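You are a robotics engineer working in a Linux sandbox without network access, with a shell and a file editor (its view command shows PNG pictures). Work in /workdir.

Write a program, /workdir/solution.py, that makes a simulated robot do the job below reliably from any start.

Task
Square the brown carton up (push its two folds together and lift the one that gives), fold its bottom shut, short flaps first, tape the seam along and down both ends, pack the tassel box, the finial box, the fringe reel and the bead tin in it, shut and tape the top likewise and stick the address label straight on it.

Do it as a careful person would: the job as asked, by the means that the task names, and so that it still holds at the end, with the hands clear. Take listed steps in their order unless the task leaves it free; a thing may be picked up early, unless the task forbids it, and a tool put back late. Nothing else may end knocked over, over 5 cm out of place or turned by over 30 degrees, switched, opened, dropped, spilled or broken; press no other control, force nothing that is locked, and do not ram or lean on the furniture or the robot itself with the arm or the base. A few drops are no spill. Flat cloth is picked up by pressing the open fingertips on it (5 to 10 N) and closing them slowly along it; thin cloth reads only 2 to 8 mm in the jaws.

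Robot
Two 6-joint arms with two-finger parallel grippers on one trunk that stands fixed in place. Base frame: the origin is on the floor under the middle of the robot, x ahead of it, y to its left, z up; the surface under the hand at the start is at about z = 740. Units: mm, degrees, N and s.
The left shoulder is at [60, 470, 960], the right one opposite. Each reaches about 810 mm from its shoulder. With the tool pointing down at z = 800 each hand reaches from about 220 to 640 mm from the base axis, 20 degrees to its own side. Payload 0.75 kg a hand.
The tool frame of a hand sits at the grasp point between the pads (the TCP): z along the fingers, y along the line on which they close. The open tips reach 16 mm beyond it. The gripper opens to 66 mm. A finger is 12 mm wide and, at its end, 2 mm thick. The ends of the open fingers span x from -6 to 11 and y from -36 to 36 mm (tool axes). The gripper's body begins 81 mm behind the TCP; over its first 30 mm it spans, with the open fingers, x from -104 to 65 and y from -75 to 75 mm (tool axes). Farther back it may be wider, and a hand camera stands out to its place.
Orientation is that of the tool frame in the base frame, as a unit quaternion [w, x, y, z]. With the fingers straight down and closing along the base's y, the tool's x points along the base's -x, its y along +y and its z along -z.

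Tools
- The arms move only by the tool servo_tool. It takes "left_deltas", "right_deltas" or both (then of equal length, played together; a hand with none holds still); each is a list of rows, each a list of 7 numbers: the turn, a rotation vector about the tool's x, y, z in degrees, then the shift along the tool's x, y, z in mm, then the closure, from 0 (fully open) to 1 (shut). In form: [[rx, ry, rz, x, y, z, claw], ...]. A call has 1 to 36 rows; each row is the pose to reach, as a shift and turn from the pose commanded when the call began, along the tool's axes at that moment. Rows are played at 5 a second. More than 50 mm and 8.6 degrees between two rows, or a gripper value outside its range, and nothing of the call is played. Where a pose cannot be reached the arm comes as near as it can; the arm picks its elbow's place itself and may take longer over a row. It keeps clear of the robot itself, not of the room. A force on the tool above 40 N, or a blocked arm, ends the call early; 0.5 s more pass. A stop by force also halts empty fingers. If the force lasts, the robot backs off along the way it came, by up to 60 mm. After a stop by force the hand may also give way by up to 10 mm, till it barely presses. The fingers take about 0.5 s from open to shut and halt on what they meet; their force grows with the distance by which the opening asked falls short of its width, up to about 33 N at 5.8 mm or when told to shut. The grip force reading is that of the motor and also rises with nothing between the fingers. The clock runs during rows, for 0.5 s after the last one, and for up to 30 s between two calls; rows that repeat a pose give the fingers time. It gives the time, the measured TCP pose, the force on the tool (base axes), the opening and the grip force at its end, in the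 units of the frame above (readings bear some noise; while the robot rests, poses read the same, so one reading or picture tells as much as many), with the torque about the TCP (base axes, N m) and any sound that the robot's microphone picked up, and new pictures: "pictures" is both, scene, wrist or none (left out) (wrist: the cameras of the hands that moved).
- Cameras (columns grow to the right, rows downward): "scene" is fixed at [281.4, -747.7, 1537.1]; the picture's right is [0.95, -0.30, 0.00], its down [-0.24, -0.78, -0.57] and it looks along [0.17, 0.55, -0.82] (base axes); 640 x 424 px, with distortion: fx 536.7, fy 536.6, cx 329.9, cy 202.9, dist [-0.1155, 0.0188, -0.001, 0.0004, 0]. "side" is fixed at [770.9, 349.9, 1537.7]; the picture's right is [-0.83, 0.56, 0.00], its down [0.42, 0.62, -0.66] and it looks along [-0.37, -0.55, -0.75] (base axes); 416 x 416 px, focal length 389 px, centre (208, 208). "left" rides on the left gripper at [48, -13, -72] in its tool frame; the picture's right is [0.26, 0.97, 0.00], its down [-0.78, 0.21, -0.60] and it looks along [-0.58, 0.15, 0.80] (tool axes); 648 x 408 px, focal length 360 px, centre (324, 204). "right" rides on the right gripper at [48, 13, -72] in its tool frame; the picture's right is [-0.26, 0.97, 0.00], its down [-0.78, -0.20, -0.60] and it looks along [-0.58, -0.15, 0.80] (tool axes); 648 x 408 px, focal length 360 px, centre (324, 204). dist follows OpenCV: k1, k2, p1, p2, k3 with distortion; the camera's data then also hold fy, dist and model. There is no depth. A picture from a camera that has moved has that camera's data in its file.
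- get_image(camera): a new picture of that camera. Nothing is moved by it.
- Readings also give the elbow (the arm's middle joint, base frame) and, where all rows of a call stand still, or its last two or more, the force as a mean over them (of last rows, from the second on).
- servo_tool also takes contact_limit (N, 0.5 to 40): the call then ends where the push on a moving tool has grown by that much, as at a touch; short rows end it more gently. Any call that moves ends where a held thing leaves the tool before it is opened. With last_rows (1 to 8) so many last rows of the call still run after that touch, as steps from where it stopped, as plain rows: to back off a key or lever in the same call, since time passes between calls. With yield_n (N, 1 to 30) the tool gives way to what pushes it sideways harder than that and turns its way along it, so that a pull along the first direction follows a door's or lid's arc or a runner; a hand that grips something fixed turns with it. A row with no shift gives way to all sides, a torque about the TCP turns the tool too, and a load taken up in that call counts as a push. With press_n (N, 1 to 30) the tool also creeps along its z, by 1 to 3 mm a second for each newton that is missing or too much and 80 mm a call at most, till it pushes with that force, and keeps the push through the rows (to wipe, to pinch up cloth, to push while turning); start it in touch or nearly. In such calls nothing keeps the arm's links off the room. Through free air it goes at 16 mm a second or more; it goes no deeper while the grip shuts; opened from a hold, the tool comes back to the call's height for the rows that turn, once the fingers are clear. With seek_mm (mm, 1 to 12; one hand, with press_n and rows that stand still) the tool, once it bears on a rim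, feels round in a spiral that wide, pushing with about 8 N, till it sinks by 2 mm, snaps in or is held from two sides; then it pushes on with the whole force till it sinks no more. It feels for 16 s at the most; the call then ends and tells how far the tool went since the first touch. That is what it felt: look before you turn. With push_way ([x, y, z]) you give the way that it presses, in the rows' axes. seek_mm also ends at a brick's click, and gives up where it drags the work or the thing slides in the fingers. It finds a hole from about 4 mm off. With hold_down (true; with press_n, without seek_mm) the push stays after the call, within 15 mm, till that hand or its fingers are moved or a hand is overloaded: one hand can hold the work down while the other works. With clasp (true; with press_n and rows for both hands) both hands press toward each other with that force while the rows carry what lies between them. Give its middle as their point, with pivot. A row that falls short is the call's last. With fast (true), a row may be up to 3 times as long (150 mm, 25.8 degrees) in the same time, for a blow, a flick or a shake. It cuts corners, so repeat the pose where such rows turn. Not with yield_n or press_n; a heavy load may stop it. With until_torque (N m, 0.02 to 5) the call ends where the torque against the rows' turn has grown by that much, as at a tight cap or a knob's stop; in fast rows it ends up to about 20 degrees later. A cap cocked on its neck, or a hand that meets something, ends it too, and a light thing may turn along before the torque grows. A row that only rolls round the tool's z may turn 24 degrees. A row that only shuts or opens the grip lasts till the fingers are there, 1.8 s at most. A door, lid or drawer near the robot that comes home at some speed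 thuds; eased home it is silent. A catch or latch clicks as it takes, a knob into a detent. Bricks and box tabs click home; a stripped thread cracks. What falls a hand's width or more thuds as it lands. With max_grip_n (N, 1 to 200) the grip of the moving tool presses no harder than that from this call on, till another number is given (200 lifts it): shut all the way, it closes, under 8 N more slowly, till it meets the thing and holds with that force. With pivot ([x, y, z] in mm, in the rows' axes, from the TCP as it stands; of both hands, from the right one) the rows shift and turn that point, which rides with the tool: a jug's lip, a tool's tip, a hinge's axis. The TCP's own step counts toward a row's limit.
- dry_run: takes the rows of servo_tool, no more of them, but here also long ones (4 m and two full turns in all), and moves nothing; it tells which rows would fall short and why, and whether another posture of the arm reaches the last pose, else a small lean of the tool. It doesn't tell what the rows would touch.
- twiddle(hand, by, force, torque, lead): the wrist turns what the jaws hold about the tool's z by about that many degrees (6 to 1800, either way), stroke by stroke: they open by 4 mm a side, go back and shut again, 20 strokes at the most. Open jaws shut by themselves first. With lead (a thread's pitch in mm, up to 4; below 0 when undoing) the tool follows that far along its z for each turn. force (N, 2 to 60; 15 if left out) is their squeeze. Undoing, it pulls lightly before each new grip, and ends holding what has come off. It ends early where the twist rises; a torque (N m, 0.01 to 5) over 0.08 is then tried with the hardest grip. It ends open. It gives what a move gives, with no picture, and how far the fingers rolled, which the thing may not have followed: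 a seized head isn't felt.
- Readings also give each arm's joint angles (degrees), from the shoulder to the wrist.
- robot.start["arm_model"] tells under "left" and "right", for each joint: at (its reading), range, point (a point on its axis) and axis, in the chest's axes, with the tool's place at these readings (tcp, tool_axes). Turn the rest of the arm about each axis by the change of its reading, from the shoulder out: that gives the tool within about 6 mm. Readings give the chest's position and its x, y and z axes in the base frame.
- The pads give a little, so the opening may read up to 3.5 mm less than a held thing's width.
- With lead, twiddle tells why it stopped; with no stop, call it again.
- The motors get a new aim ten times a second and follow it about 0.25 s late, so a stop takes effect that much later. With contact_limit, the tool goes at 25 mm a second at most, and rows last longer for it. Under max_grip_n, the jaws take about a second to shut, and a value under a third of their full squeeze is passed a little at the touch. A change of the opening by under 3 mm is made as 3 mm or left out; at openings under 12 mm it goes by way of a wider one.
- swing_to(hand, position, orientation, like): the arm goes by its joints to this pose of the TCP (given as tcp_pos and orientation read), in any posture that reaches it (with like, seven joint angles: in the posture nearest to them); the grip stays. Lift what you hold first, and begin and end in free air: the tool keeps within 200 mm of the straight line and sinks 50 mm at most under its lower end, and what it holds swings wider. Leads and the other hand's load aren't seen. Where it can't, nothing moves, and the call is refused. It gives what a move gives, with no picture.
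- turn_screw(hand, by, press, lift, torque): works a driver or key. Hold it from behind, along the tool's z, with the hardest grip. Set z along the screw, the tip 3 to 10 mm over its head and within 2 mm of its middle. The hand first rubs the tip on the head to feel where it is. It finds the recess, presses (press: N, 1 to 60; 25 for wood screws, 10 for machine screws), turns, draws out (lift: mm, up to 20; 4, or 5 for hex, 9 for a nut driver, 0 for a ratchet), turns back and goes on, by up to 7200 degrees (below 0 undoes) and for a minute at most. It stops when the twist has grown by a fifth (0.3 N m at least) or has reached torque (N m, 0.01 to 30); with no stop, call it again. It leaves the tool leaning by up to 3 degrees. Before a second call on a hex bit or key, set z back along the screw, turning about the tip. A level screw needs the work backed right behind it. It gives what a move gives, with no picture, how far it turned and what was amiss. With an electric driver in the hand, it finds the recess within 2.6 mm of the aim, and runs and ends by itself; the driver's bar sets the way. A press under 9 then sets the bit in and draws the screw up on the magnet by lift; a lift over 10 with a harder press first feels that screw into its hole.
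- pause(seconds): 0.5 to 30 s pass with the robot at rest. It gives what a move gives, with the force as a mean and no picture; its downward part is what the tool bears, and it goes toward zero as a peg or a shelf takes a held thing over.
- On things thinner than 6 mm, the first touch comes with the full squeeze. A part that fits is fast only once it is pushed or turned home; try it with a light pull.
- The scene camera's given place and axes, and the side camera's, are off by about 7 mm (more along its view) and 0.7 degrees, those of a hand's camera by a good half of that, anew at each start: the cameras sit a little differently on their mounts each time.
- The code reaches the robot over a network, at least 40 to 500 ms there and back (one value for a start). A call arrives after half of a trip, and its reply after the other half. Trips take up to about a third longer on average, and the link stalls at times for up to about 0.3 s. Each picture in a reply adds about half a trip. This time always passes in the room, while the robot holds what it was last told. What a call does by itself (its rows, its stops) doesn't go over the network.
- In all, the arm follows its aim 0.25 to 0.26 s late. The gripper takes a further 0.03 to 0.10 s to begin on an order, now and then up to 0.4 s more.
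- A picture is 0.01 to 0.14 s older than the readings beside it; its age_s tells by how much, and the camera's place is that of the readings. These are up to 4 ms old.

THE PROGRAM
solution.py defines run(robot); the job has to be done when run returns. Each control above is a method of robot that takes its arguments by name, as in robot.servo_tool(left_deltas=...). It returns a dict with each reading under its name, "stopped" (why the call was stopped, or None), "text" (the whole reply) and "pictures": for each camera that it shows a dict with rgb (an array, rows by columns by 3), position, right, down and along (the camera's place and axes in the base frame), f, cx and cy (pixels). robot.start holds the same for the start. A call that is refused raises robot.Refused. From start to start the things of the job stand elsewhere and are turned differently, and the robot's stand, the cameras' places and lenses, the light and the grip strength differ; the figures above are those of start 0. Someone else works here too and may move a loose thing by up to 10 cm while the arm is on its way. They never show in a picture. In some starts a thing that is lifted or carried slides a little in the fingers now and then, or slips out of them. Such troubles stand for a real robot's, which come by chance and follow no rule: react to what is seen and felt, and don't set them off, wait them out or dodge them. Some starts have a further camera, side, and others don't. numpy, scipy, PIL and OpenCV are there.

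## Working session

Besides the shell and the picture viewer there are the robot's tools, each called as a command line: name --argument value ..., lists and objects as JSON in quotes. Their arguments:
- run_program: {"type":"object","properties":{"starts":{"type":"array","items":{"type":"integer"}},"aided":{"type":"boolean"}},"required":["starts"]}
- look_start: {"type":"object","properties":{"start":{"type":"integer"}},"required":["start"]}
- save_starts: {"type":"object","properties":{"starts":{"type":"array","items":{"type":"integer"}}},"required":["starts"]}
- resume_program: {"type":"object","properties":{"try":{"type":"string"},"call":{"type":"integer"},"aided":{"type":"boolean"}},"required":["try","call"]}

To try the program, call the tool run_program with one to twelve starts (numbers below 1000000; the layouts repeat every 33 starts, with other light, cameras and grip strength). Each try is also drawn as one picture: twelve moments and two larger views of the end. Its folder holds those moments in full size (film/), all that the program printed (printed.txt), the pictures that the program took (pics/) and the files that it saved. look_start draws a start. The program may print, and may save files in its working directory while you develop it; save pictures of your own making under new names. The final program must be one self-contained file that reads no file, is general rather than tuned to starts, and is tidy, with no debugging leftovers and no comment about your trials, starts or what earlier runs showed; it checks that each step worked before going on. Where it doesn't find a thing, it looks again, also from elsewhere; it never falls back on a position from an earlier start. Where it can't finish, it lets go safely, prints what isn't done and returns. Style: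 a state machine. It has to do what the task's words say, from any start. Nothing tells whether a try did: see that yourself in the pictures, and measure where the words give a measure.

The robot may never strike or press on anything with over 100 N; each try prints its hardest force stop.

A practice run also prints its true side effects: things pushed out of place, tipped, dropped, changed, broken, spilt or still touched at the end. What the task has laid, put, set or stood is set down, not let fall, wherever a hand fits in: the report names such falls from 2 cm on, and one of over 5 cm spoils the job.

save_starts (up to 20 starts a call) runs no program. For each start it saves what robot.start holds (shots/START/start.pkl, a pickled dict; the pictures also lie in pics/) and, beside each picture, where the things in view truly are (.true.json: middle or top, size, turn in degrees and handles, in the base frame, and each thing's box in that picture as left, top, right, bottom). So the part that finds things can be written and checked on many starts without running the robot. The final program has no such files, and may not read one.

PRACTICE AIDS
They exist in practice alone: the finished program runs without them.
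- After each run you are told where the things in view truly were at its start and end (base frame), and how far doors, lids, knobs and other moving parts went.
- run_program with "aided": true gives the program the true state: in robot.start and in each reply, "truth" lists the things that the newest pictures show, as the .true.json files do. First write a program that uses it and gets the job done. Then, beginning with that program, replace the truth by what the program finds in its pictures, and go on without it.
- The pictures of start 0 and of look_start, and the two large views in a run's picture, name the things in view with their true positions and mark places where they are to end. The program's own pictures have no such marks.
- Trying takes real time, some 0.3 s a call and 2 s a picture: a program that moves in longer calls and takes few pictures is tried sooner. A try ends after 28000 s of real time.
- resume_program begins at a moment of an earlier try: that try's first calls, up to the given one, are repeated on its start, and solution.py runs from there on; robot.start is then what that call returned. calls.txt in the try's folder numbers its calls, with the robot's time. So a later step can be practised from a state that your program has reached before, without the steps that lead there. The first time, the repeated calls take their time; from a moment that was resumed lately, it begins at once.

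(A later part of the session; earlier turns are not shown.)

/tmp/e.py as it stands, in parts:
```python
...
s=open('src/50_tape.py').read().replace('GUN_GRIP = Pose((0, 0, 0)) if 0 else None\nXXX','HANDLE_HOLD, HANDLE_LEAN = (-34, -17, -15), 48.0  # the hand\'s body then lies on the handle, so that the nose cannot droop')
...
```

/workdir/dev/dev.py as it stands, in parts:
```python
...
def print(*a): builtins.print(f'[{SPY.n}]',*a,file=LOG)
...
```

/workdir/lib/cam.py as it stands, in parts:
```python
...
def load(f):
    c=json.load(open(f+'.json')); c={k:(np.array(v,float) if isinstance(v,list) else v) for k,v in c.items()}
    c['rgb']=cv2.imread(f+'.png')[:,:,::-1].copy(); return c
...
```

```bash
cd /workdir; cat src/50_tape.py src/70_label.py; cat dry.py dryall.sh mk.sh
```

```text
# ---------------------------------------------------------------- the tape gun
# The gun's frame, as it lies on its side: x to the nose, z up.

ROLLER = vec(141.5, -50.5, 0)
ROLLER_RADIUS = 12.0
GUN_WEIGHT = 4.5
GUN_HEIGHT = 29.0  # of its frame over the table
WALL_PRESS = 6.0  # N, with which the tape takes on a wall
GUN_BALLS = np.array([(35, 10, 0, 56), (100, -25, 0, 36), (140, -50, 0, 26), (-90, -17, 0, 18), (-138, -17, 0, 18)])
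HANDLE_HOLD, HANDLE_LEAN = (-41, -17, -27), 45.0
HANDLE_WIDTH = 22.0
GUN_GRIP = tip_at(HANDLE_HOLD, aim(0, HANDLE_LEAN, 180))  # the hand's pose in the gun's frame
WALL_RUN, LEG = LENGTH / 2 + CARD + ROLLER_RADIUS, -50.0  # x of the roller on an end wall, and z at the strip's ends


def gun_joints(arm, gun):
    """The joint angles for taking the gun, with the wrist bent the way that taping needs."""
    for twist in sorted(range(-12, 13, 2), key=abs):
        tracks = arm.postures([gun.shifted(GUN_HEIGHT * UP) @ tip_at(HANDLE_HOLD, aim(twist, HANDLE_LEAN, 180))])
        q = max((track[0] for track in tracks), key=lambda q: q[4])
        if q[4] > 15 and arm.room(q) > 2:
            return q
    raise Trouble("the tape gun is out of reach")


def hover_over_gun(robot, gun):
    arm = robot.right
    q = gun_joints(arm, gun)
    robot.reach({"right": Way(arm.hover(q, 200), OPENING)})
    robot.go(arm, arm.hover(q, 130), arm.hover(q, 75), speed=120)
    return arm


def touch_down(robot, arm, q):
    """Lowers the hand to about these joint angles, till it is felt to rest on the table."""
    for height in range(6, -15, -5):
        robot.move({arm.name: Way(arm.true_pose(q).shifted(height * UP))}, {"rows": 1}, speed=40)
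        if arm.lag[2] > 4:
            break
    robot.move({arm.name: Way(arm.aimed.shifted((arm.lag[2] - 1) * UP)), "rows": 2})


def take_gun(robot, gun):
    """Takes the gun from under the right hand.

    The fingertips feel for the table first: the hand's body then lies on the handle, so that the nose cannot droop.
    """
    arm = robot.right
    q = gun_joints(arm, gun)
    robot.go(arm, *(arm.hover(q, height) for height in (60, 25)), speed=100)
    touch_down(robot, arm, q)
    robot.move({"right": Way(gap=20), "rows": 6}, {"right": Way(gap=0)}, {"rows": 4})
    if abs(arm.gap - HANDLE_WIDTH) > 5:
        let_go(robot, arm, OPENING)
        raise Trouble("the tape gun is not in the fingers")
    in_hand = GUN_GRIP.inverse()
    arm.held, arm.load, arm.point = HANDLE_WIDTH, (GUN_WEIGHT, in_hand((10, 0, 0))), in_hand(ROLLER)
    arm.carried = np.column_stack([in_hand(GUN_BALLS[:, :3]), GUN_BALLS[:, 3]])
    robot.go(arm, *(arm.hover(q, height) for height in (25, 60, 120, 250)), speed=120)


def roller_way(seam, grip, x, z, tilt, normal=0.0, press=0.0, pull=0.0, skew=0.0):
    """The roller's axis at x, z from the middle of the shut face, the handle `tilt` over the way it goes."""
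    c, s = cos_sin(tilt)
    axes = rot_z(skew) @ np.array([[-c, -s, 0], [0, 0, 1], [-s, c, 0]])
    gun = Pose(vec(x, 0, z + CARD / 2) - axes @ ROLLER, axes)
    c, s = cos_sin(normal)
    return Way(seam @ gun @ grip, push=seam.R @ (press * vec(c, 0, -s) + pull * vec(s, 0, c)))


def wall_tilts(arm, seam):
    """The gun's tilts at the upper edges of both end walls, as square to them as the arm reaches; None if it does not."""
    def reached(x, z, tilts):
        for tilt in tilts:
            if max(arm.room(track[0]) for track in arm.postures([roller_way(seam, GUN_GRIP, x, z, tilt).pose])) > 9:
                return tilt
        return None

    return reached(-WALL_RUN, 8, range(144, 131, -3)), reached(WALL_RUN + 10, -4, range(18, 31, 3))


def steady_way(seam, height, push=0.0, brace=0.0):
    """The left fingertips on the far long flap, out of the gun's way."""
    return Way(seam @ tip_at((75, -62, height + 7), aim(125, 48)), gap=20, push=seam.R @ vec(brace, 0, -push))


def tape_seam(robot, seam, rack, droop):
    """One strip: up the right end, along the seam and down the left end, where lifting the gun cuts it.

    Tells whether the tape was heard to unwind on each face, and not to tear between them. The roller has to lie flat,
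    so it allows for the angle by which the end walls are racked and for that by which the gun may droop.
    The gun twists in the fingers unless it pushes lengthwise, so it is turned in the air at each edge.
    """
    def roller(x, z, tilt, *push):
        return roller_way(seam, grip, x, z, tilt, *push, skew=rack * (abs(tilt - 84) > 30))

    left, right = robot.left, robot.right
    grip = Pose(HANDLE_HOLD, rot_y(-droop)) @ Pose(-vec(*HANDLE_HOLD)) @ GUN_GRIP
    wall, top, (first, last) = WALL_RUN, ROLLER_RADIUS, wall_tilts(right, seam)
    low, end = min(first - 4, 132), max(last + 2, 28)
    robot.travel(right=[roller(-155, 70, 100), roller(-wall, LEG, low), roller(0, top, 80), roller(wall, LEG, end)])
    robot.go(right, roller(-162, 0, low - 10), roller(-150, LEG, low))
    holding = left.pose((0, 0, TIP))
    robot.move({"right": roller(-wall, LEG, low)}, {"right": roller(-wall, LEG, low, 0, WALL_PRESS), "rows": 4},
               {"right": roller(-wall, -34, low + (first - low) / 3, 0, WALL_PRESS)}, speed=30)
    begun = robot.sounds()[-1:] == ["rip"]
    robot.go(right, roller(-wall, 0, first, 0, WALL_PRESS), speed=30)
    robot.go(right, roller(-126, 14, first, 0, 2.5), roller(-116, 26, first - 6), speed=30)
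    along = seam.R[:, 0]
    seam = seam.shifted(along * 0.6 * np.clip((left.pose((0, 0, TIP)) - holding) @ along, -12, 12))
    robot.go(right, roller(-112, 27, 84), roller(-111, 23, 84))
    robot.move({"right": roller(-111, top, 84, 90, 6), "rows": 5}, {"rows": 2},
               {"right": roller(-10, top, 80, 90, 6, 0.5)}, speed=40)
    longer = (seam.inverse() @ right.pose @ grip.inverse())(ROLLER)[2] - top - CARD / 2
    grip = grip.shifted(vec(-np.clip(longer, -6, 6), 0, 0))
    robot.go(left, hold_way(seam, 30, ASTRIDE), steady_way(seam, 30), steady_way(seam, 0), speed=100)
    robot.move({"left": steady_way(seam, 0, 22), "rows": 3}, {"right": roller(110, top, 78, 90, 7, 0.5)},
               {"right": roller(128, 9, 78, 90, 7, 0.5)}, {"right": roller(146, 6, 78)}, speed=40)
    robot.go(right, roller(146, -4, last))
    robot.move({"right": roller(wall, -4, last), "rows": 2},
               {"right": roller(wall, -4, last, 180, WALL_PRESS), "left": steady_way(seam, 0, 22, 2), "rows": 5}, {"rows": 2}, speed=30)
    across = robot.sounds()
    robot.go(right, roller(wall, -34, end - (end - last) / 3, 180, WALL_PRESS), speed=30)
    down = robot.sounds()
    robot.move({"right": roller(wall, LEG, end, 180, WALL_PRESS)}, {"rows": 2}, speed=30)
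    robot.move({"right": roller(148, LEG + 5, end + 4), "left": steady_way(seam, 0, 10), "rows": 3},
               {"right": roller(164, -20, 45)}, {"right": roller(162, 45, 55)}, {"right": roller(90, 110, 70)},
               {"right": roller(-20, 140, 85), "left": steady_way(seam, 80)}, speed=120)
    return begun and across.count("rip") > 4 and "rip" in down and "snap" not in across + down


def return_gun(robot, gun):
    arm = robot.right
    q = gun_joints(arm, gun)
    robot.reach({"right": Way(arm.hover(q, 250))})
    robot.go(arm, *(arm.hover(q, height) for height in (120, 60, 25)), speed=120)
    touch_down(robot, arm, q)
    let_go(robot, arm, OPENING)
    robot.go(arm, *(arm.hover(q, height) for height in (25, 60, 120, 200)), speed=120)


def tape_share(shots, seam):
    """Of the spots along the seam and down its ends that face a camera, the share where the strip shows, redder than the card."""
    def redness(shot, point, offsets):
        red, green, _ = np.median(shot.colours(shot.project(seam(vec(*point) + np.outer(offsets, (0, 1, 0))))), axis=0)
        return np.log((red + 0.01) / (green + 0.01))

    def shows(shot, point):
        strip = min(redness(shot, point, side * np.arange(3, 10)) for side in (-1, 1))
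        return strip > redness(shot, point, np.r_[-58:-42, 42:58]) + 0.035

    spots = [((x, 0, CARD), UP) for x in range(-110, 111, 10)]
    spots += [((side * (LENGTH / 2 + CARD), 0, -down), vec(side, 0, 0)) for side in (-1, 1) for down in (15, 25, 35)]
    votes = [[shows(shot, point) for shot in shots if unit(seam.inverse()(shot.camera().p) - point) @ normal > 0.28]
             for point, normal in spots]
    return sum(map(any, votes)) / max(sum(map(bool, votes)), 1)
# ---------------------------------------------------------------- the label
# The label's frame: origin amid it, x along it from the end that stands out over the feeder, z up.

LABEL_HOLD = 14.0  # how far the fingertips reach onto the free end
LABEL_PITCH = 12.0
LABEL_SPOT = Pose((8, -41, CARD / 2), rot_z(180))  # in the seam's frame: on the far long flap, along the seam
PEELING = ((35, 0), (0, 0), (55, 8), (75, 35), (80, 110))  # back and up from the label's place
LAYING = ((0, 90), (0, 22), (60, 45), (110, 110))


def label_way(label, grip, back, up, gap=None):
    return Way(label @ Pose((-back, 0, up)) @ grip, gap)


def label_grip(robot, label, spot):
    """The left hand's pose in the label's frame, with one finger over its free end and one under it; and the room it has."""
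    def ease(grip):
        peeling, laying = (max(arm.postures(finely([label_way(place, grip, *step).pose for step in steps])), key=arm.track_room)
                           for place, steps in ((label, PEELING), (spot, LAYING)))
        free = min(robot.clearance(arm, q, leave_out=("table", "label")) for q in peeling)
        room = min(min(arm.track_room(track) + 5, np.abs(track[:, 4]).min() - 5) for track in (peeling, laying))
        return min(room, free, 15) - abs(azimuth(grip.R[:, 2])) / 20 - 3 * (peeling[0, 4] * laying[0, 4] < 0)

    arm = robot.left
    grip = max((tip_at((LABEL_HOLD - LABEL[0] / 2, 0, 0), rot_y(LABEL_PITCH) @ aim(skew, 90, roll))
                for skew, roll in product(range(-50, 31, 10), (90, -90))), key=ease)
    return grip, ease(grip)


def hover_over_label(robot, place):
    robot.travel(left=[Way(overview(robot, robot.left, place.p, 300), OPENING)])
    return robot.left


def take_label(robot, label, grip, spot):
    """Peels the label off its feeder and brings it over the spot."""
    arm = robot.left
    before, at, *away = path = [label_way(label, grip, *step) for step in PEELING]
    before.gap = 26
    robot.travel(left=path)
    robot.go(arm, at, speed=40)
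    robot.set_gap(arm, 0, rows=4)
    robot.go(arm, *away[:-1], speed=40)
    robot.go(arm, away[-1], speed=95)
    arm.carried = np.array([(*grip.inverse()((along, 0, 0)), 45) for along in (-10, 25)])
    robot.travel(left=[label_way(spot, grip, *step) for step in LAYING])
    arm.empty()


def stick_label(robot, spot, grip):
    """Lays the label down; the right hand pins its far end while the left one slips out, then dabs it on."""
    def dab(along, height, push=0.0):
        return Way(spot @ tip_at((along, 0, height + 3), aim(180, 30)), gap=40, push=-push * UP)

    left, right = robot.left, robot.right
    robot.travel(right=[dab(90, 90), dab(-45, 0)])
    robot.go(left, label_way(spot, grip, -2, 50), label_way(spot, grip, 0, 22), speed=40)
    robot.go(right, dab(44, 25), speed=100)
    robot.move({"right": dab(44, 0)}, {"right": dab(44, 0, 7), "rows": 3},
               {"left": label_way(spot, grip, 0, 28, 14), "rows": 3},
               {"left": label_way(spot, grip, 30, 28)}, {"left": label_way(spot, grip, 60, 45)}, speed=30)
    robot.go(left, label_way(spot, grip, 110, 110), speed=100)
    legs = []
    for here, there in ((44, 22), (22, 0), (0, -22), (-22, -44)):
        legs += [{"right": dab(here, 10), "rows": 2}, {"right": dab(there, 10)}, {"right": dab(there, 0, 7), "rows": 3}, {"rows": 1}]
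    robot.move(*legs, {"right": dab(-44, 10), "rows": 2}, {"right": dab(-30, 70)}, speed=70)
# dry.py [starts..] : the whole job offline, kinematic, with the truth for vision; prints the least clearances of each step
import sys
exec(open('/workdir/dev/off.py').read()); exec(open('/workdir/dev/col.py').read())
from truth import things
TABLES=pickle.load(open('/workdir/dev/tables.pkl','rb'))
def layout(s):
    T=things(s)
    for f in sorted(glob.glob(f'/workdir/runs/*_start{s}/survey.pkl'))[-1:]: T={**T,**pickle.load(open(f,'rb'))[1]}
    for f in sorted(glob.glob(f'/workdir/runs/*_start{s}/truth0.pkl'))[-1:]: T={**T,**pickle.load(open(f,'rb'))}
    L={n:vec(*T[t]['centre'][:2],wrap(T[t]['yaw']+{'carton':180,'label':90}.get(n,0))) for n,t in TN.items() if t in T}
    L.setdefault('carton',vec(L['label'][0]-100,L['label'][1]-250,90))
    L.setdefault('tape gun',vec(*on_table(*L['carton'])((-400,-30,0))[:2],5))
    return L
LIMIT=8; VERBOSE='-v' in sys.argv
def dry(s):
    g=globals(); L=layout(s); job=Job(FakeLink(s)); r=job.robot; d=Dry(r); g['D']=d; d.scene=job.scene; out=[]
    g['snap']=lambda *a:type('S',(),{'shows':lambda *a:True})(); g['is_shut']=lambda *a:True; g['tape_share']=lambda *a:1; g['locate']=lambda sh,l,o,e:Thing(l[0],*e); g['print']=lambda *a:0 if 'askew' in a[0] else __builtins__.print(*a)
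    g['calibrate']=lambda *a:{n:Thing(LOOKS[n],*v) for n,v in L.items()}
    def table(*a):
        if s in TABLES: return TABLES[s]
        P=np.array(list(L.values())); x=max(185,min(290,P[1:,0].min()-45)); return (MAP[...,0]>x)&(MAP[...,1]<max(P[:,1].max()+130,300))
    g['table_in']=table
    job.scene.see=lambda name,shots,looks=None:(looks and job.scene.note(name,Thing(looks[0],*job.scene[name].values[:3]))) or True
    def watch(fn,skip=(),grip=None):
        meth=fn in('hover','pick','put'); f=ORIG.setdefault(fn,getattr(Hold,fn) if meth else g[fn])
        def w(*a,**k):
            old=d.skip; nm=a[0].name if meth else a[1] if fn=='stow' else ''; d.skip=set(skip)|{nm}
            if fn=='pick': d.grip=GOODS[nm][1]
            if fn=='take_gun': d.grip=22
            f0=len(d.frames)
            try: res=f(*a,**k)
            finally:
                t=d.take(LIMIT); d.skip=old
                if t or VERBOSE: out.append(f'{fn} {nm[:4]}@{f0}-{len(d.frames)} {t}')
            if fn=='take_gun': d.gun=res
            if fn in('put','stow','return_gun'): d.grip=None
            if fn=='put': parks.append((nm[:4],a[0].arm.name[0],int(a[0].lean),*a[1].p[:2].round().astype(int).tolist()))
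            if fn=='drag_carton': parks.append(('drag',*np.round(a[2][-1]).astype(int).tolist()))
            return res
        setattr(Hold,fn,w) if meth else g.__setitem__(fn,w)
    parks=[]
    for fn in ('look_from','hover','pick','put','hover_over_gun','return_gun'): watch(fn)
    for fn in ('drag_carton','start_folds','square_carton','turn_carton','slide_carton','fold_short_flaps','fold_long_flaps','tape_seam','stow','stick_label'): watch(fn,['carton'])
    watch('take_gun',['tape gun']); watch('take_label',['label'])
    job.recover=lambda:(_ for _ in ()).throw(SystemExit)
    t0=time.time()
    try: job.run()
    except SystemExit: pass
    p=job.plan
    print(f'#{s} {"" if d.rows>2500 else "INCOMPLETE"} {d.rows/5:.0f}s {d.calls}c cpu{time.time()-t0:.0f} open',p.opening.round(),'E',p.closing[:2],'turn',p.turning[:2],parks)
    for o in out: print('     ',o)
    sys.stdout.flush(); return job,d
ORIG={}
if __name__=='__main__':
    A=sys.argv[1:]; idx=[int(a[1:]) for a in A if a[0]=='@']
    for s in [int(a) for a in A if a.isdigit()]: job,d=dry(s)
    if idx: draw([d.frames[i] for i in idx])
#!/bin/bash
cd /workdir; (python3 dry.py 0 1 2 3 4 5 6 7 8 9 10 11 > /tmp/d1.txt 2>&1 &  python3 dry.py 12 13 14 15 16 17 18 19 20 21 22 > /tmp/d2.txt 2>&1; wait); cat /tmp/d1.txt /tmp/d2.txt | sed "s/[(),']//g; s/ l 15//g; s/  */ /g" | cut -c1-200
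#!/bin/bash
# mk.sh ['python line' | file].. : solution.py = sources + dev wrapper + extras
cd /workdir; (for f in src/[1-8]*.py dev/dev.py; do cat $f; echo; echo; done; for x in "$@"; do if [ -f "$x" ]; then cat "$x"; else echo "$x"; fi; done) > solution.py; python3 -m py_compile solution.py
```

```bash
cd /workdir; cat dev/dev.py dev/col.py
```

```text
# ---------------------------------------------------------------- dev wrapper (not part of the final program)
import pickle, glob, sys, traceback, builtins, time as _time
np.set_printoptions(precision=1,suppress=True,linewidth=200)
LOG=open('log.txt','a',buffering=1); REC=open('moves.pkl','ab',buffering=0)
def print(*a): builtins.print(f'[{SPY.n}]',*a,file=LOG)
TN={'label':'address label','carton':'brown carton','tape gun':'red tape gun',**{g:g for g in GOODS}}
STACK=[]; CFG=dict(fallback=False,stop=None,peek=True,calls=580,real=6000); T0=_time.time()
class Spy:
    def __init__(s,r): s.r=r; s.start=r.start; s.Refused=r.Refused; s.n=s.moved=0; s.t=0; s.truth={}; s.when={}; s.see(r.start)
    def see(s,r):
        s.t=r.get('time',s.t)
        if r.get('pictures'):
            T={t['name']:t for t in r.get('truth',[])}; I=T.get('brown carton inside')
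            if I and 'brown carton' not in T:
                x,y,z=I['top']; h=heading(I['yaw']+90)
                for z0,k,zf,tilt in ((828.5,45,742,0),(748,86.75,792,90),(921,-86.75,876,90)):
                    if abs(z-z0)<2.6: T['brown carton']=dict(centre=[x+k*h[0],y+k*h[1],zf],yaw=I['yaw'],tilt=tilt)
            for n,t in T.items(): s.truth[n]=t; s.when[n]=s.n
    def __getattr__(s,k):
        def f(**kw):
            s.n+=1
            if s.n>CFG['calls'] or _time.time()-T0>CFG['real']: print('LIMIT'); raise Stop
            try: r=getattr(s.r,k)(**kw)
            except s.Refused as e: print('   REFUSED',k,str(e)[:200]); raise
            s.see(r); s.last=r
            if k!='get_image': s.moved=s.n
            ex=[l for l in r['text'].split('\n') if not l.startswith(('time','left_','right_','chest','right joints','left joints','stops so far','taken'))]
            if ex: print('   !',STACK[-1:],[e[:150] for e in ex])
            return r
        return f
    def fresh(s): return {n:t for n,t in s.truth.items() if s.when.get(n,1e9)>=s.moved}
def keyed(fn):
    f=globals()[fn]
    def g(*a):
        l=f(*a); l.key=(fn,*a); return l
    globals()[fn]=g
keyed('lying_look'); keyed('sheet_look'); keyed('standing_look')
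for _n,_l in LOOKS.items(): _l.key=('LOOKS',_n)
def look_of(k): return LOOKS[k[1]] if k[0]=='LOOKS' else globals()[k[0]](*k[1:])
class Pk(pickle.Pickler):
    def persistent_id(s,o):
        if isinstance(o,Look): return ('look',o.key)
        if isinstance(o,Spy): return ('spy',)
        if isinstance(o,Shot): return ('none',)
        if isinstance(o,type) and globals().get(o.__name__) is o and o.__module__==Pose.__module__: return ('cls',o.__name__)
class Unpk(pickle.Unpickler):
    def persistent_load(s,k): return look_of(k[1]) if k[0]=='look' else SPY if k[0]=='spy' else None if k[0]=='none' else globals()[k[1]]
def true_carton(T):
    "(kind, x, y, yaw, wall, upper flaps by name)"
    F=T.get('brown carton')
    if not F: return None
    now={''.join(w[0] for w in n[13:].replace(' flap','').split()):t['now'] for n,t in T.items() if 'now' in t and n.startswith('brown')}
    wall=now.get('lw',now.get('rw',90)); yaw=wrap(F['yaw']+180-90)+90
    if F['tilt']<20: return 'lying',*F['centre'][:2],yaw,wall,now
    if abs(F['tilt']-90)>15: return 'tilted',*F['centre'][:2],yaw,wall,now
    end='bottom' if F['centre'][2]>835 else 'top'; c,s=cos_sin(wall)
    p=on_table(*F['centre'][:2],yaw)((-c*85,(s*85+1.75)*(1 if end=='top' else -1),0))
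    return end,*p[:2].round(1).tolist(),yaw,wall,now
def say_carton(T):
    c=true_carton(T)
    return '? '+str(T.get('brown carton left wall',{}).get('now')) if not c else f'{c[0]} {c[1]:.0f} {c[2]:.0f} {c[3]:.0f} z{T["brown carton"]["centre"][2]:.0f} t{T["brown carton"]["tilt"]} '+' '.join(f'{k}={v:.0f}' for k,v in sorted(c[5].items()) if k not in('bw','rw'))
def true_thing(name,T):
    if name=='carton':
        c=true_carton(T)
        if not c or c[0]=='tilted': return None
        if c[0]=='lying': t=Thing(lying_look(c[4],1),*c[1:4]); return t
        e=c[0][0]; f=[c[5].get(k+e,45) for k in 'flbr']; t=Thing(standing_look(c[0],(f[1]+f[3])/2,f[0],f[2]),*c[1:4]); return t
    u=T.get(TN[name])
    return u and Thing(LOOKS[name],*u['centre'][:2],wrap(u['yaw']+90*(name=='label')) if len(LOOKS[name].yaws)>1 else 0)
def off_truth(name,thing,T):
    u=true_thing(name,T)
    if not u or not thing: return u,None
    d=thing.values[:3]-u.values[:3]-(T.get('gauge') or {}).get('d',0); d[2]=wrap(d[2],180 if 'box' in name else 360)
    return u,d
_snap=snap
def snap(robot,arm):
    shot=_snap(robot,arm); shot.n=SPY.n; o=robot.other(arm); p=dict(SPY.last['pictures'][arm.name]); p.pop('rgb')
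    pickle.dump(('shot',SPY.n,arm.name,arm.read,arm.errors.copy(),p,o.balls(o.read),SPY.fresh()),REC); return shot
_see=Scene.see
def see(s,name,shots,looks=None):
    exp=s[name].values.copy() if name in s.things else None; t0=_time.process_time()
    pickle.dump(('see',SPY.n,name,[h.n for h in shots],[l.key for l in looks or [LOOKS[name]]],exp,{n:(t.look.key,t.values.copy()) for n,t in s.things.items() if n!=name}),REC)
    ok=_see(s,name,shots,looks); T=SPY.fresh(); u,d=off_truth(name,s[name] if ok else None,T)
    print(f'   see {name}',s[name].values if ok else 'NOT FOUND','off',d,f'cpu{_time.process_time()-t0:.1f}',say_carton(T) if name=='carton' else '')
    if u and (d is None or np.abs(d).max()>9 or len(u.values)!=len(s[name].values)):
        print('   VISION FAIL',name,u.values)
        if CFG['fallback']: s.note(name,u); return True
    return ok
Scene.see=see
_calibrate=calibrate
def calibrate(shots,arms):
    t0=_time.process_time(); seen=_calibrate(shots,arms)
    print(f'   calibrated cpu{_time.process_time()-t0:.0f}',{n:off_truth(n,t,SPY.truth)[1] for n,t in seen.items()}); pickle.dump({**{TN[n]:dict(centre=list(t.values[:2]),yaw=t.values[2]-{'carton':180,'label':90}.get(n,0)) for n,t in seen.items()},**SPY.truth},open('truth0.pkl','wb'))
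    if 'brown carton' in SPY.truth: SPY.truth['gauge']=dict(d=off_truth('carton',seen['carton'],SPY.truth)[1])
    return seen
_move=Robot.move
def move(s,*legs,**kw):
    n0=SPY.n
    try: return _move(s,*legs,**kw)
    finally: pickle.dump(('move',SPY.n,tuple(STACK),sys._getframe(1).f_lineno,{h:dict(tip=a.pose((0,0,TIP)),goal=a.goal,lag=a.pose(a.point)-a.aimed(a.point),turn=rotvec_of(a.pose.R@a.aimed.R.T),F=a.force,push=a.push,gap=a.gap,q=a.read) for h,a in s.arms.items()}),REC)
Robot.move=move
def peek(tag):
    if CFG['peek']:
        for c in ('scene','side'):
            if c in SPY.start.get('pictures',{}) or CFG.get('side'): SPY.get_image(camera=c)
        print(f'   after {tag}:',say_carton(SPY.fresh()))
def traced(owner,fn,look=False):
    f=getattr(owner,fn) if owner else globals()[fn]
    def g(*a,**k):
        STACK.append(fn)
        try: return f(*a,**k)
        finally:
            STACK.pop()
            if look: peek(fn)
    setattr(owner,fn,g) if owner else globals().__setitem__(fn,g)
for _f in 'drag_carton start_folds square_carton turn_carton slide_carton fold_short_flaps fold_long_flaps tape_seam stow take_label stick_label'.split(): traced(None,_f,True)
def with_shot(fn,opening):
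    f=globals()[fn]
    def g(robot,*a):
        r=f(robot,*a)
        if CFG['peek']:
            if opening: robot.set_gap(robot.left,OPENING)
            snap(robot,robot.right); snap(robot,robot.left); print('   extra shot after',fn)
        return r
    globals()[fn]=g
with_shot('take_label',0)
for _f in 'take_gun return_gun hover_over_gun look_from hold_down'.split(): traced(None,_f)
for _f in 'hover pick put'.split(): traced(Hold,_f)
class Stop(Exception): pass
def told(fn):
    f=globals()[fn]
    def g(*a):
        r=f(*a); print('   ',fn,r); return r
    globals()[fn]=g
told('is_shut'); told('tape_share'); told('fold_short_flaps')
def stated(name):
    f=getattr(Job,name)
    def g(s):
        print(f'== {name} {s.end} t={SPY.t:.0f}')
        if CFG['stop']==(name,s.end): raise Stop
        Pk(open(f'ck{SPY.n}.pkl','wb')).dump((s,name,SPY.n,SPY.truth,SPY.when)); builtins.print(SPY.n,SPY.t,name,file=open('ck.txt','a'))
        return f(s)
    g.__name__=name; setattr(Job,name,g)
_names=[n for n in Job.__dict__]
for _n in _names[_names.index('survey'):]:
    if callable(getattr(Job,_n)) and not _n.startswith('_'): stated(_n)
def run(robot):
    global SPY
    SPY=Spy(robot)
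    try:
        if robot.start.get('time',1)>0.5:
            C=[]
            for l in open('/workdir/dev/resume.txt'):
                r,n=l.split(); C+=[(abs(float(x.split()[1])-SPY.t),r,n) for x in open(f'/workdir/runs/{r}/ck.txt') if x.split()[0]==n]
            _,r,n=min(C); CFG['side']=bool(glob.glob(f'/workdir/runs/{r}/pics/*side.png'))
            job,name,SPY.n,SPY.truth,SPY.when=Unpk(open(f'/workdir/runs/{r}/ck{n}.pkl','rb')).load(); print('resumed',r,n)
            for k,v in Job(type('L',(),{'start':pickle.load(open('/workdir/shots/0/start.pkl','rb'))})).__dict__.items(): job.__dict__.setdefault(k,v)
            if 'experiment' in globals(): return experiment(job)
            if CFG.get('relook'): job.doubts=job.doubts or [job.scene['carton'].look]
            job.survey=getattr(job,CFG.get('state',name))
        else: job=Job(SPY)
        job.run()
        print(f'END t={SPY.t:.0f}',say_carton(SPY.truth))
    except Stop: print('STOPPED')
    except Exception: print('CRASH',traceback.format_exc()[-900:])
# ---------------------------------------------------------------- offline kinematic robot with a fine clearance model
from scipy.spatial import cKDTree
import pickle
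def _box(lo,hi,step=12):
    ax=[np.linspace(a,b,max(2,int(np.ceil((b-a)/step))+1)) for a,b in zip(lo,hi)]
    g=np.stack(np.meshgrid(*ax,indexing='ij'),-1); m=np.zeros(g.shape[:3],bool); m[[0,-1]]=1; m[:,[0,-1]]=1; m[:,:,[0,-1]]=1
    return g[m]
_BODY={'rail':_box((-22,-75,-111),(22,75,-81)),'d405':_box((-104,-24,-135),(-25,24,-81)),'cam':_box((22,-35,-105),(65,35,-62)),'motor':_box((-25,-30,-200),(30,30,-111),20)}
def hand_points(gap):
    P=dict(_BODY); f=[]
    for z in np.linspace(16,-81,14):
        t=(16-z)/97
        for s in (1,-1):
            for x in np.linspace(-6-14*t,6+14*t,3):
                for y in (gap/2,gap/2+2+20*t): f.append((x,s*y,z))
    P['finger']=np.array(f)
    return P
_RING=np.array([heading(a) for a in range(0,360,45)])*30
def arm_points(arm,q):
    ax,pts,tool=arm.chain(q+arm.errors[:6])
    return np.vstack([(np.linspace(a,b,12)[:,None]+_RING@axes_zy(b-a,ax[1]).T).reshape(-1,3) for a,b in ((pts[1],pts[2]),(pts[2],pts[3]))])+arm.errors[6:9]
def gun_points():
    a=np.radians(np.arange(0,360,15)); ring=lambda x,y,r,zs:np.array([(x+r*np.cos(t),y+r*np.sin(t),z) for t in a for z in zs])
    return np.vstack([ring(35,10,54,(-25,0,25)),ring(141.5,-50.5,12,(-25,0,25)),_box((-153,-28,-15),(-30,-6,15)),_box((0,-55,-27),(135,-22,-25))])
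class FakeLink:
    class Refused(Exception): pass
    def __init__(s,n=18): s.start=pickle.load(open(f'/workdir/shots/{n}/start.pkl','rb'))
from scipy.spatial import ConvexHull
class Hulls:
    def __init__(s,parts): s.eq=[ConvexHull(p).equations for p in parts]
    def distance(s,P): return np.min([(P@e[:,:3].T+e[:,3]).max(1) for e in s.eq],axis=0)
class Dry:
    "makes a Robot kinematic; worst holds the least measures since the last take()"
    def __init__(d,r,fine=True):
        d.r=r; d.worst={}; d.rows=0; d.calls=0; d.skip=set(); d.frames=[]; d.fine=fine; d.gun=None; d.grip=None
        r.move=d.move; r.swing=lambda a,q:d.move({a.name:Way(q)},swing=True)
    def low(d,k,v):
        if v<d.worst.get(k,1e9): d.worst[k]=v
    def move(d,*legs,speed=200.,spin=37.,may_stop=False,swing=False,**kw):
        r=d.r; arms,rows=r.plan(legs,speed,spin); assert spin<=39 and speed<=220
        for i,row in enumerate(rows):
            for a in arms:
                d.low('jerk'+a.name[0],40-np.abs(row[a.name][0]-a.goal).max())
                a.goal,a.gap_goal,a.push=row[a.name]; a.read=a.goal; a.gap=max(a.gap_goal,d.grip or 0) if d.grip else a.gap_goal; d.low('room'+a.name[0],a.room(a.goal))
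                if not swing: d.low('j5'+a.name[0],abs(a.goal[4])+2)
            if not d.fine: continue
            cl={}
            for a in r.arms.values():
                T=a.aimed; cl[a.name]={k:T(v) for k,v in hand_points(a.gap).items()}; cl[a.name]['arm']=arm_points(a,a.goal)
                if a.load[0] and d.gun: cl[a.name]['gun']=T(d.gun.inverse()(gun_points()))
                if a not in arms: continue
                for k,P in cl[a.name].items():
                    for n,s in r.things.items():
                        if n in d.skip or (k in('finger','gun') and n in('table','carton')): continue
                        x=s.distance(P).min()
                        if x<8 and n in ('tape gun','fringe reel','bead tin') and hasattr(d,'scene'): x=max(x,Hulls(d.scene[n].parts() if n!='bead tin' else [d.scene[n].place(drum((0,0,17),(54,54,34)))]).distance(P).min())
                        d.low(f'{a.name[0]}.{k}/{n}',x+3*(n=='table'))
            d.low('l/r',cKDTree(np.vstack(list(cl['left'].values()))).query(np.vstack(list(cl['right'].values())),distance_upper_bound=30)[0].min())
        d.rows+=len(rows)+3; d.calls+=(len(rows)+35)//36
        d.frames.append(({a.name:(a,a.goal,a.gap_goal) for a in r.arms.values()},dict(r.things)))
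        return {'stopped':None}
    def take(d,limit=8):
        w,d.worst=d.worst,{}
        return ' '.join(f'{k}:{v:.0f}' for k,v in sorted(w.items(),key=lambda kv:kv[1]) if v<limit)
def draw(frames,out='/workdir/v/a.png',centre=(400,-50,900),scale=0.62):
    views=[np.array([[0,-1,0],[-1,0,0.]]),np.array([[0,-1,0],[0,0,-1.]]),np.array([[1,0,0],[0,0,-1.]])]; cols=[]
    for arms,O in frames:
        col=[]
        for V in views:
            im=np.full((330,400,3),255,np.uint8); pr=lambda P:((np.asarray(P)-centre)@V.T*scale+(200,165)).round().astype(int)
            for n,s in O.items():
              for m,h in zip(s.middles,s.halves):
                C=pr(s.pose(block(m,2*h)))
                for i in range(8):
                    for b in(1,2,4):
                        if not i&b: cv2.line(im,tuple(map(int,C[i])),tuple(map(int,C[i|b])),(30,110,170) if n=='carton' else (150,150,150),1)
            for h,(a,q,gap) in arms.items():
                T=a.true_pose(q); c=(200,0,0) if h=='left' else (0,0,200)
                for P in [T(v) for v in hand_points(gap).values()]+[arm_points(a,q)]:
                    for u,v in pr(P):
                        if 0<=u<400 and 0<=v<330: im[v,u]=c
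            cv2.rectangle(im,(0,0),(399,329),(0,0,0)); col.append(im)
        cols.append(np.hstack(col))
    cv2.imwrite(out,np.vstack(cols))
```

```bash
cd /workdir; cat src/39_scene.py src/38_survey.py src/35_things.py; python3 -c "
import pickle; s=pickle.load(open('shots/0/start.pkl','rb')); print(list(s.keys()))"
```

```text
class Scene:
    """The things as they were last seen; the robot keeps clear of them."""

    def __init__(self, robot):
        self.robot, self.things = robot, {}

    def __getitem__(self, name):
        return self.things[name]

    def note(self, name, thing):
        self.things[name] = thing
        self.robot.things[name] = Solid(thing.place, *map(thing.place.inverse(), thing.parts()))

    def forget(self, name):
        self.things.pop(name, None)
        self.robot.things.pop(name, None)

    def others(self, name):
        return [thing for other, thing in self.things.items() if other != name]

    def see(self, name, shots, looks=None):
        """Seeks a thing in these pictures, first where it should be; tells whether it is there."""
        expected = self[name].values[:3] if name in self.things else None
        thing = locate(shots, looks or [LOOKS[name]], self.others(name), expected)
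        if thing:
            self.note(name, thing)
        return thing is not None

    def search(self, name, looks=None):
        """Looks down on where a thing was last seen, then on one spot of the table after another; gives the pictures."""
        hands = HANDS[::-1] if name == "tape gun" else HANDS
        spots = [(hand, spot) for hand in hands for spot in LOOKOUTS[hand]]
        if name in self.things:
            spots.insert(0, (hands[0], self[name].values[:2]))
        for hand, spot in spots:
            arm = self.robot.arms[hand]
            if not arm.busy:
                shots = look_from(self.robot, **{hand: overview(self.robot, arm, spot)})
                if self.see(name, shots, looks):
                    return shots
        raise Trouble(f"the {name} is nowhere to be seen")

    def confirm(self, names):
        """Looks whether these things still lie where they were seen, and seeks those that do not."""
        robot, shots = self.robot, []
        for name in names:
            if name in self.things and not any(shot.shows(self[name].place.p) for shot in shots):
                stand_by(robot, robot.right)
                shots += look_from(robot, left=overview(robot, robot.left, self[name].place.p))
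            if not (shots and self.see(name, shots)):
                self.search(name)

    def approach(self, name, go_near):
        """Gives a thing's place once a last look shows it where `go_near`, which gives the hand it used, has gone.

        If that look cannot make it out, two looks from afar will do.
        """
        if name not in self.things:
            self.search(name)
        looks = 0
        for _ in range(6):
            before = self[name].place
            sure = self.see(name, [snap(self.robot, go_near(before))]) or looks > 1
            if not sure:
                self.search(name)
            still = before.apart(self[name].place)[0] < 10 and abs(wrap(before.yaw - self[name].place.yaw, 180)) < 10
            if sure and still:
                return self[name].place
            looks = (looks + 1) * still
        raise Trouble(f"the {name} does not keep still")
# ---------------------------------------------------------------- looking round

SURVEY = (  # for the left and the right camera: its place, the spot on the table that it looks at, its roll
    (((280, 230, 1300), (390, 0), 120), ((450, -510, 1300), (430, -400), -120)),
    (((280, 240, 1260), (370, 180), 90), ((330, -250, 1300), (510, -170), -120)),
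    (((400, 20, 1010), (490, -110), 90), ((500, -380, 1180), (390, -110), -120)),
    (((490, 160, 1020), (410, -10), 120), ((390, -370, 1040), (490, -310), -150)),
    (((250, 320, 1000), (470, -100), -150), ((490, -200, 1010), (440, -120), 30)),
    (((350, 50, 1050), (450, 90), -120), ((270, -620, 1010), (400, -180), -120)),
    (((440, 340, 990), (450, -120), 150), ((250, -140, 990), (450, -230), 60)))
LOOKOUTS = {"left": ((330, 290), (540, 230), (340, 60), (540, 20), (400, -130)),
            "right": ((540, -640), (420, -520), (520, -330), (400, -130))}  # spots that are searched from above


def snap(robot, arm):
    other = robot.other(arm)
    return Shot(arm, robot.link.get_image(camera=arm.name)["pictures"][arm.name], other.balls(other.read))


def look_from(robot, **poses):
    robot.travel(**{name: [Way(pose, OPENING)] for name, pose in poses.items()})
    return [snap(robot, robot.arms[name]) for name in poses]


def stand_by(robot, arm):
    """Takes a hand out of the other one's way, unless it is high up on its own side."""
    _, y, z = arm.aimed.p
    if -arm.side * y < 280 or z < 950:
        robot.travel(**{arm.name: [Way(tip_at((340, -380 * arm.side, 1000), aim(20 * arm.side, 15)), OPENING)]})


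def look_round(robot):
    """Pictures from many postures, taken well over whatever stands on the table."""
    robot.things["unseen"] = Solid(Pose(TABLE * UP), block((500, 0, 40), (800, 1800, 90)))
    shots = []
    for pair in SURVEY:
        shots += look_from(robot, **{name: view(robot.arms[name], eye, (*target, TABLE), roll)
                                     for name, (eye, target, roll) in zip(HANDS, pair)})
    del robot.things["unseen"]
    return shots


def best_view(robot, arm, eye, target):
    """Of the hand's poses with the camera at the eye, the one that suits the arm."""
    def worth(pose):
        q = arm.best_track([pose])[0]
        return min(arm.room(q), q[4] - 10, robot.clearance(arm, q) / 2, 20) - np.abs(q - arm.goal).max() / 30

    return max((view(arm, eye, target, roll) for roll in range(-180, 180, 30)), key=worth)


def overview(robot, arm, spot, height=480):
    """The hand's pose for a look down on a spot (x, y) of the table."""
    target = vec(*spot[:2], TABLE)
    back = (arm.shoulder - target) * (1, 1, 0)
    return best_view(robot, arm, target + unit(back) * max(np.linalg.norm(back) - 430, 60) + height * UP, target)


def carton_view(robot, arm, middle, ahead=-40, aside=360, up=340):
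    """The hand's pose for a look at the carton from its own side."""
    return best_view(robot, arm, middle + (ahead, -aside * arm.side, up), middle)


def calibrate(shots, arms):
    """Finds the errors of the arms' readings: those with which all pictures agree on where the things lie."""
    spotted = {name: spot(shots[:4], LOOKS[name], count=1)[0] for name in ("carton", "label", "tassel box", "fringe reel")}
    things = [thing for name, (score, thing) in spotted.items() if name == "carton" or score > 0.45]
    fit(shots[:4], things, (48, 32), arms)
    for count in range(4, len(shots) + 1, 2):
        fit(shots[:count], things, (24, 12), arms)
    if agreement(fit(shots, things[:1], (6,), arms, things))[1] < 0.6:
        raise Trouble("the pictures do not agree on a flat carton")
    seen = {"carton": things[0]}
    for name in [name for name in LOOKS if name not in seen]:
        thing = locate([shot for shot in shots if shot.camera().R[2, 2] < -0.75], [LOOKS[name]], list(seen.values()))
        if thing:
            seen[name] = thing
    fit(shots, list(seen.values()), (6, 4, 4), arms)
    return seen
# ---------------------------------------------------------------- the things of the job
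# The carton's frame: origin amid the walls, x to the left wall, y to the back wall, z to the top.
# Any other thing's frame: origin amid its foot, x along its length, z up.

LENGTH, WIDTH, CARD, FLAP, SLOT = 240.0, 170.0, 3.5, 85.0, 3.0  # inside measures; the card's thickness
LONG_HINGE, SHORT_HINGE = 51.0, 47.0  # from the walls' middle
STANDING = {"bottom": 876.0, "top": 792.5}  # the height of the walls' middle with that end up
FLAT = 2.0  # degrees between the walls of the flat carton
FLAT_LENGTH = LENGTH + WIDTH
GOODS = {"tassel box": (90, 48, 30), "finial box": (75, 45, 35), "fringe reel": (54, 54, 38), "bead tin": (54, 54, 34)}
LABEL = (114.5, 76.5, 75.0)  # the third is its height on the feeder; its x runs from the free end onto the feeder


def carton_parts(carton, wall=90.0, top=(0, 0, 0, 0), bottom=(0, 0, 0, 0)):
    """Walls and flaps, going round from the front over the left; a flap's angle is 0 in line with its wall."""
    parts = []
    for i, way in enumerate((0, 180 - wall, 180, -wall)):
        length, depth, hinge = (WIDTH, LENGTH, SHORT_HINGE) if i % 2 else (LENGTH, WIDTH, LONG_HINGE)
        inward = heading((180 - wall, 180, -wall, 0)[i])
        side = carton @ Pose(-depth / 2 * inward, rot_z(way)) @ Pose((0, -CARD / 2, 0))
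        parts.append(side(block((0, 0, 0), (length, CARD, 2 * hinge))))
        for sign, angle in ((1, top[i]), (-1, bottom[i])):
            flap = side @ Pose((0, 0, sign * hinge), rot_x(-sign * angle))
            parts.append(flap(block((0, 0, sign * FLAP / 2), (length - 2 * SLOT, CARD, FLAP))))
    return parts


def pose_of(stance):
    """A stance is x, y, z, yaw and the roll about the carton's length."""
    return Pose(stance[:3], rot_z(stance[3]) @ rot_x(stance[4]))


def stance_of(up, x, y, yaw, wall=90.0):
    """That of the carton with an end up, or its side: then x, y is the middle of the front wall, which lies on the table."""
    if up in STANDING:
        return vec(x, y, STANDING[up], yaw, 180 * (up == "bottom"))
    c, s = cos_sin(wall)
    return vec(*on_table(x, y, yaw)((-c * WIDTH / 2, 0, CARD + s * WIDTH / 2)), yaw, 90)


def lying_look(wall, spread, bottom=0):
    def shape(x, y, yaw, wall):
        return carton_parts(pose_of(stance_of("side", x, y, yaw, wall)), wall, bottom=[bottom] * 4)

    c, s = cos_sin(wall)
    marks = [block((-c * WIDTH / 2, -bottom / 2, 5), (LENGTH + c * WIDTH, 268 - bottom, 10 + s * WIDTH))]
    return Look(shape, marks, "tan", range(45, 136, 3), [(wall, spread)], up="side")


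def standing_look(end, short, far, near, wall=90):
    """The carton with that end up, and its short flaps and each long one there at about these angles."""
    def shape(x, y, yaw, wall, *flaps):
        return carton_parts(Pose((x, y, STANDING[end]), rot_z(yaw)), wall, flaps, [90 * (end == "top")] * 4)

    marks = [block((0, 0, STANDING[end] - TABLE), (LENGTH, WIDTH, 1))]
    return Look(shape, marks, "tan", range(70, 161, 6), [(wall, 6), (far, 6), (short, 4), (near, 6), (short, 4)], up=end)


def sheet_look(height):
    """The label alone, level at a height."""
    sheet = LABEL_SHEET + (height - TABLE) * UP
    return Look(rigid(sheet), [sheet], "white", range(0, 180, 5), ground="not white")


def good_look(name, tint):
    length, width, height = size = GOODS[name]
    part = (block if length > width else drum)((0, 0, height / 2), size)
    if tint == "white":
        part = drum((0, 0, height), (length - 3, width - 3, 0.1))
    return Look(rigid(part), [part], tint, range(0, 180, 10 if length > width else 180))


GUN_HANDLE = np.vstack([block((-91.3, -17, 29), size) for size in ((122.5, 22, 26), (122.5, 16, 32))])
GUN_PARTS = (drum((35.5, 10.5, 29), (108, 108, 49)), GUN_HANDLE, drum((140.5, -49.5, 29), (23.5, 23.5, 52)),
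             block((-10, -4, 2), (76, 62, 4)), block((102, -22, 27), (70, 56, 54)))
LABEL_SHEET = block((0, 0, 0), (*LABEL[:2], 0.1))
FEEDER_PARTS = (LABEL_SHEET + LABEL[2] * UP, block((26, 0, LABEL[2] / 2), (118, 120, LABEL[2] - 1)))
LOOKS = {"carton": lying_look(FLAT, 0.3),
         "label": Look(rigid(*FEEDER_PARTS), FEEDER_PARTS[:1], "white", range(-85, 91, 5), ground="not white", loose=1),
         "tape gun": Look(rigid(*GUN_PARTS), [drum((35.5, 10.5, 29), (72, 72, 50)), GUN_HANDLE], "red", range(-90, 91, 5), loose=2),
         "tassel box": good_look("tassel box", "purple"), "fringe reel": good_look("fringe reel", "tan"),
         "finial box": good_look("finial box", "pale"), "bead tin": good_look("bead tin", "white")}
['stopped', 'text', 'time', 'left_tcp_pos', 'left_orientation', 'left_ft_force', 'left_moment', 'left_finger_gap', 'left_grip_force', 'left_joint angles', 'left_elbow', 'right_tcp_pos', 'right_orientation', 'right_ft_force', 'right_moment', 'right_finger_gap', 'right_grip_force', 'right_joint angles', 'right_elbow', 'chest position', 'chest axes', 'pictures', 'arm_model']
```

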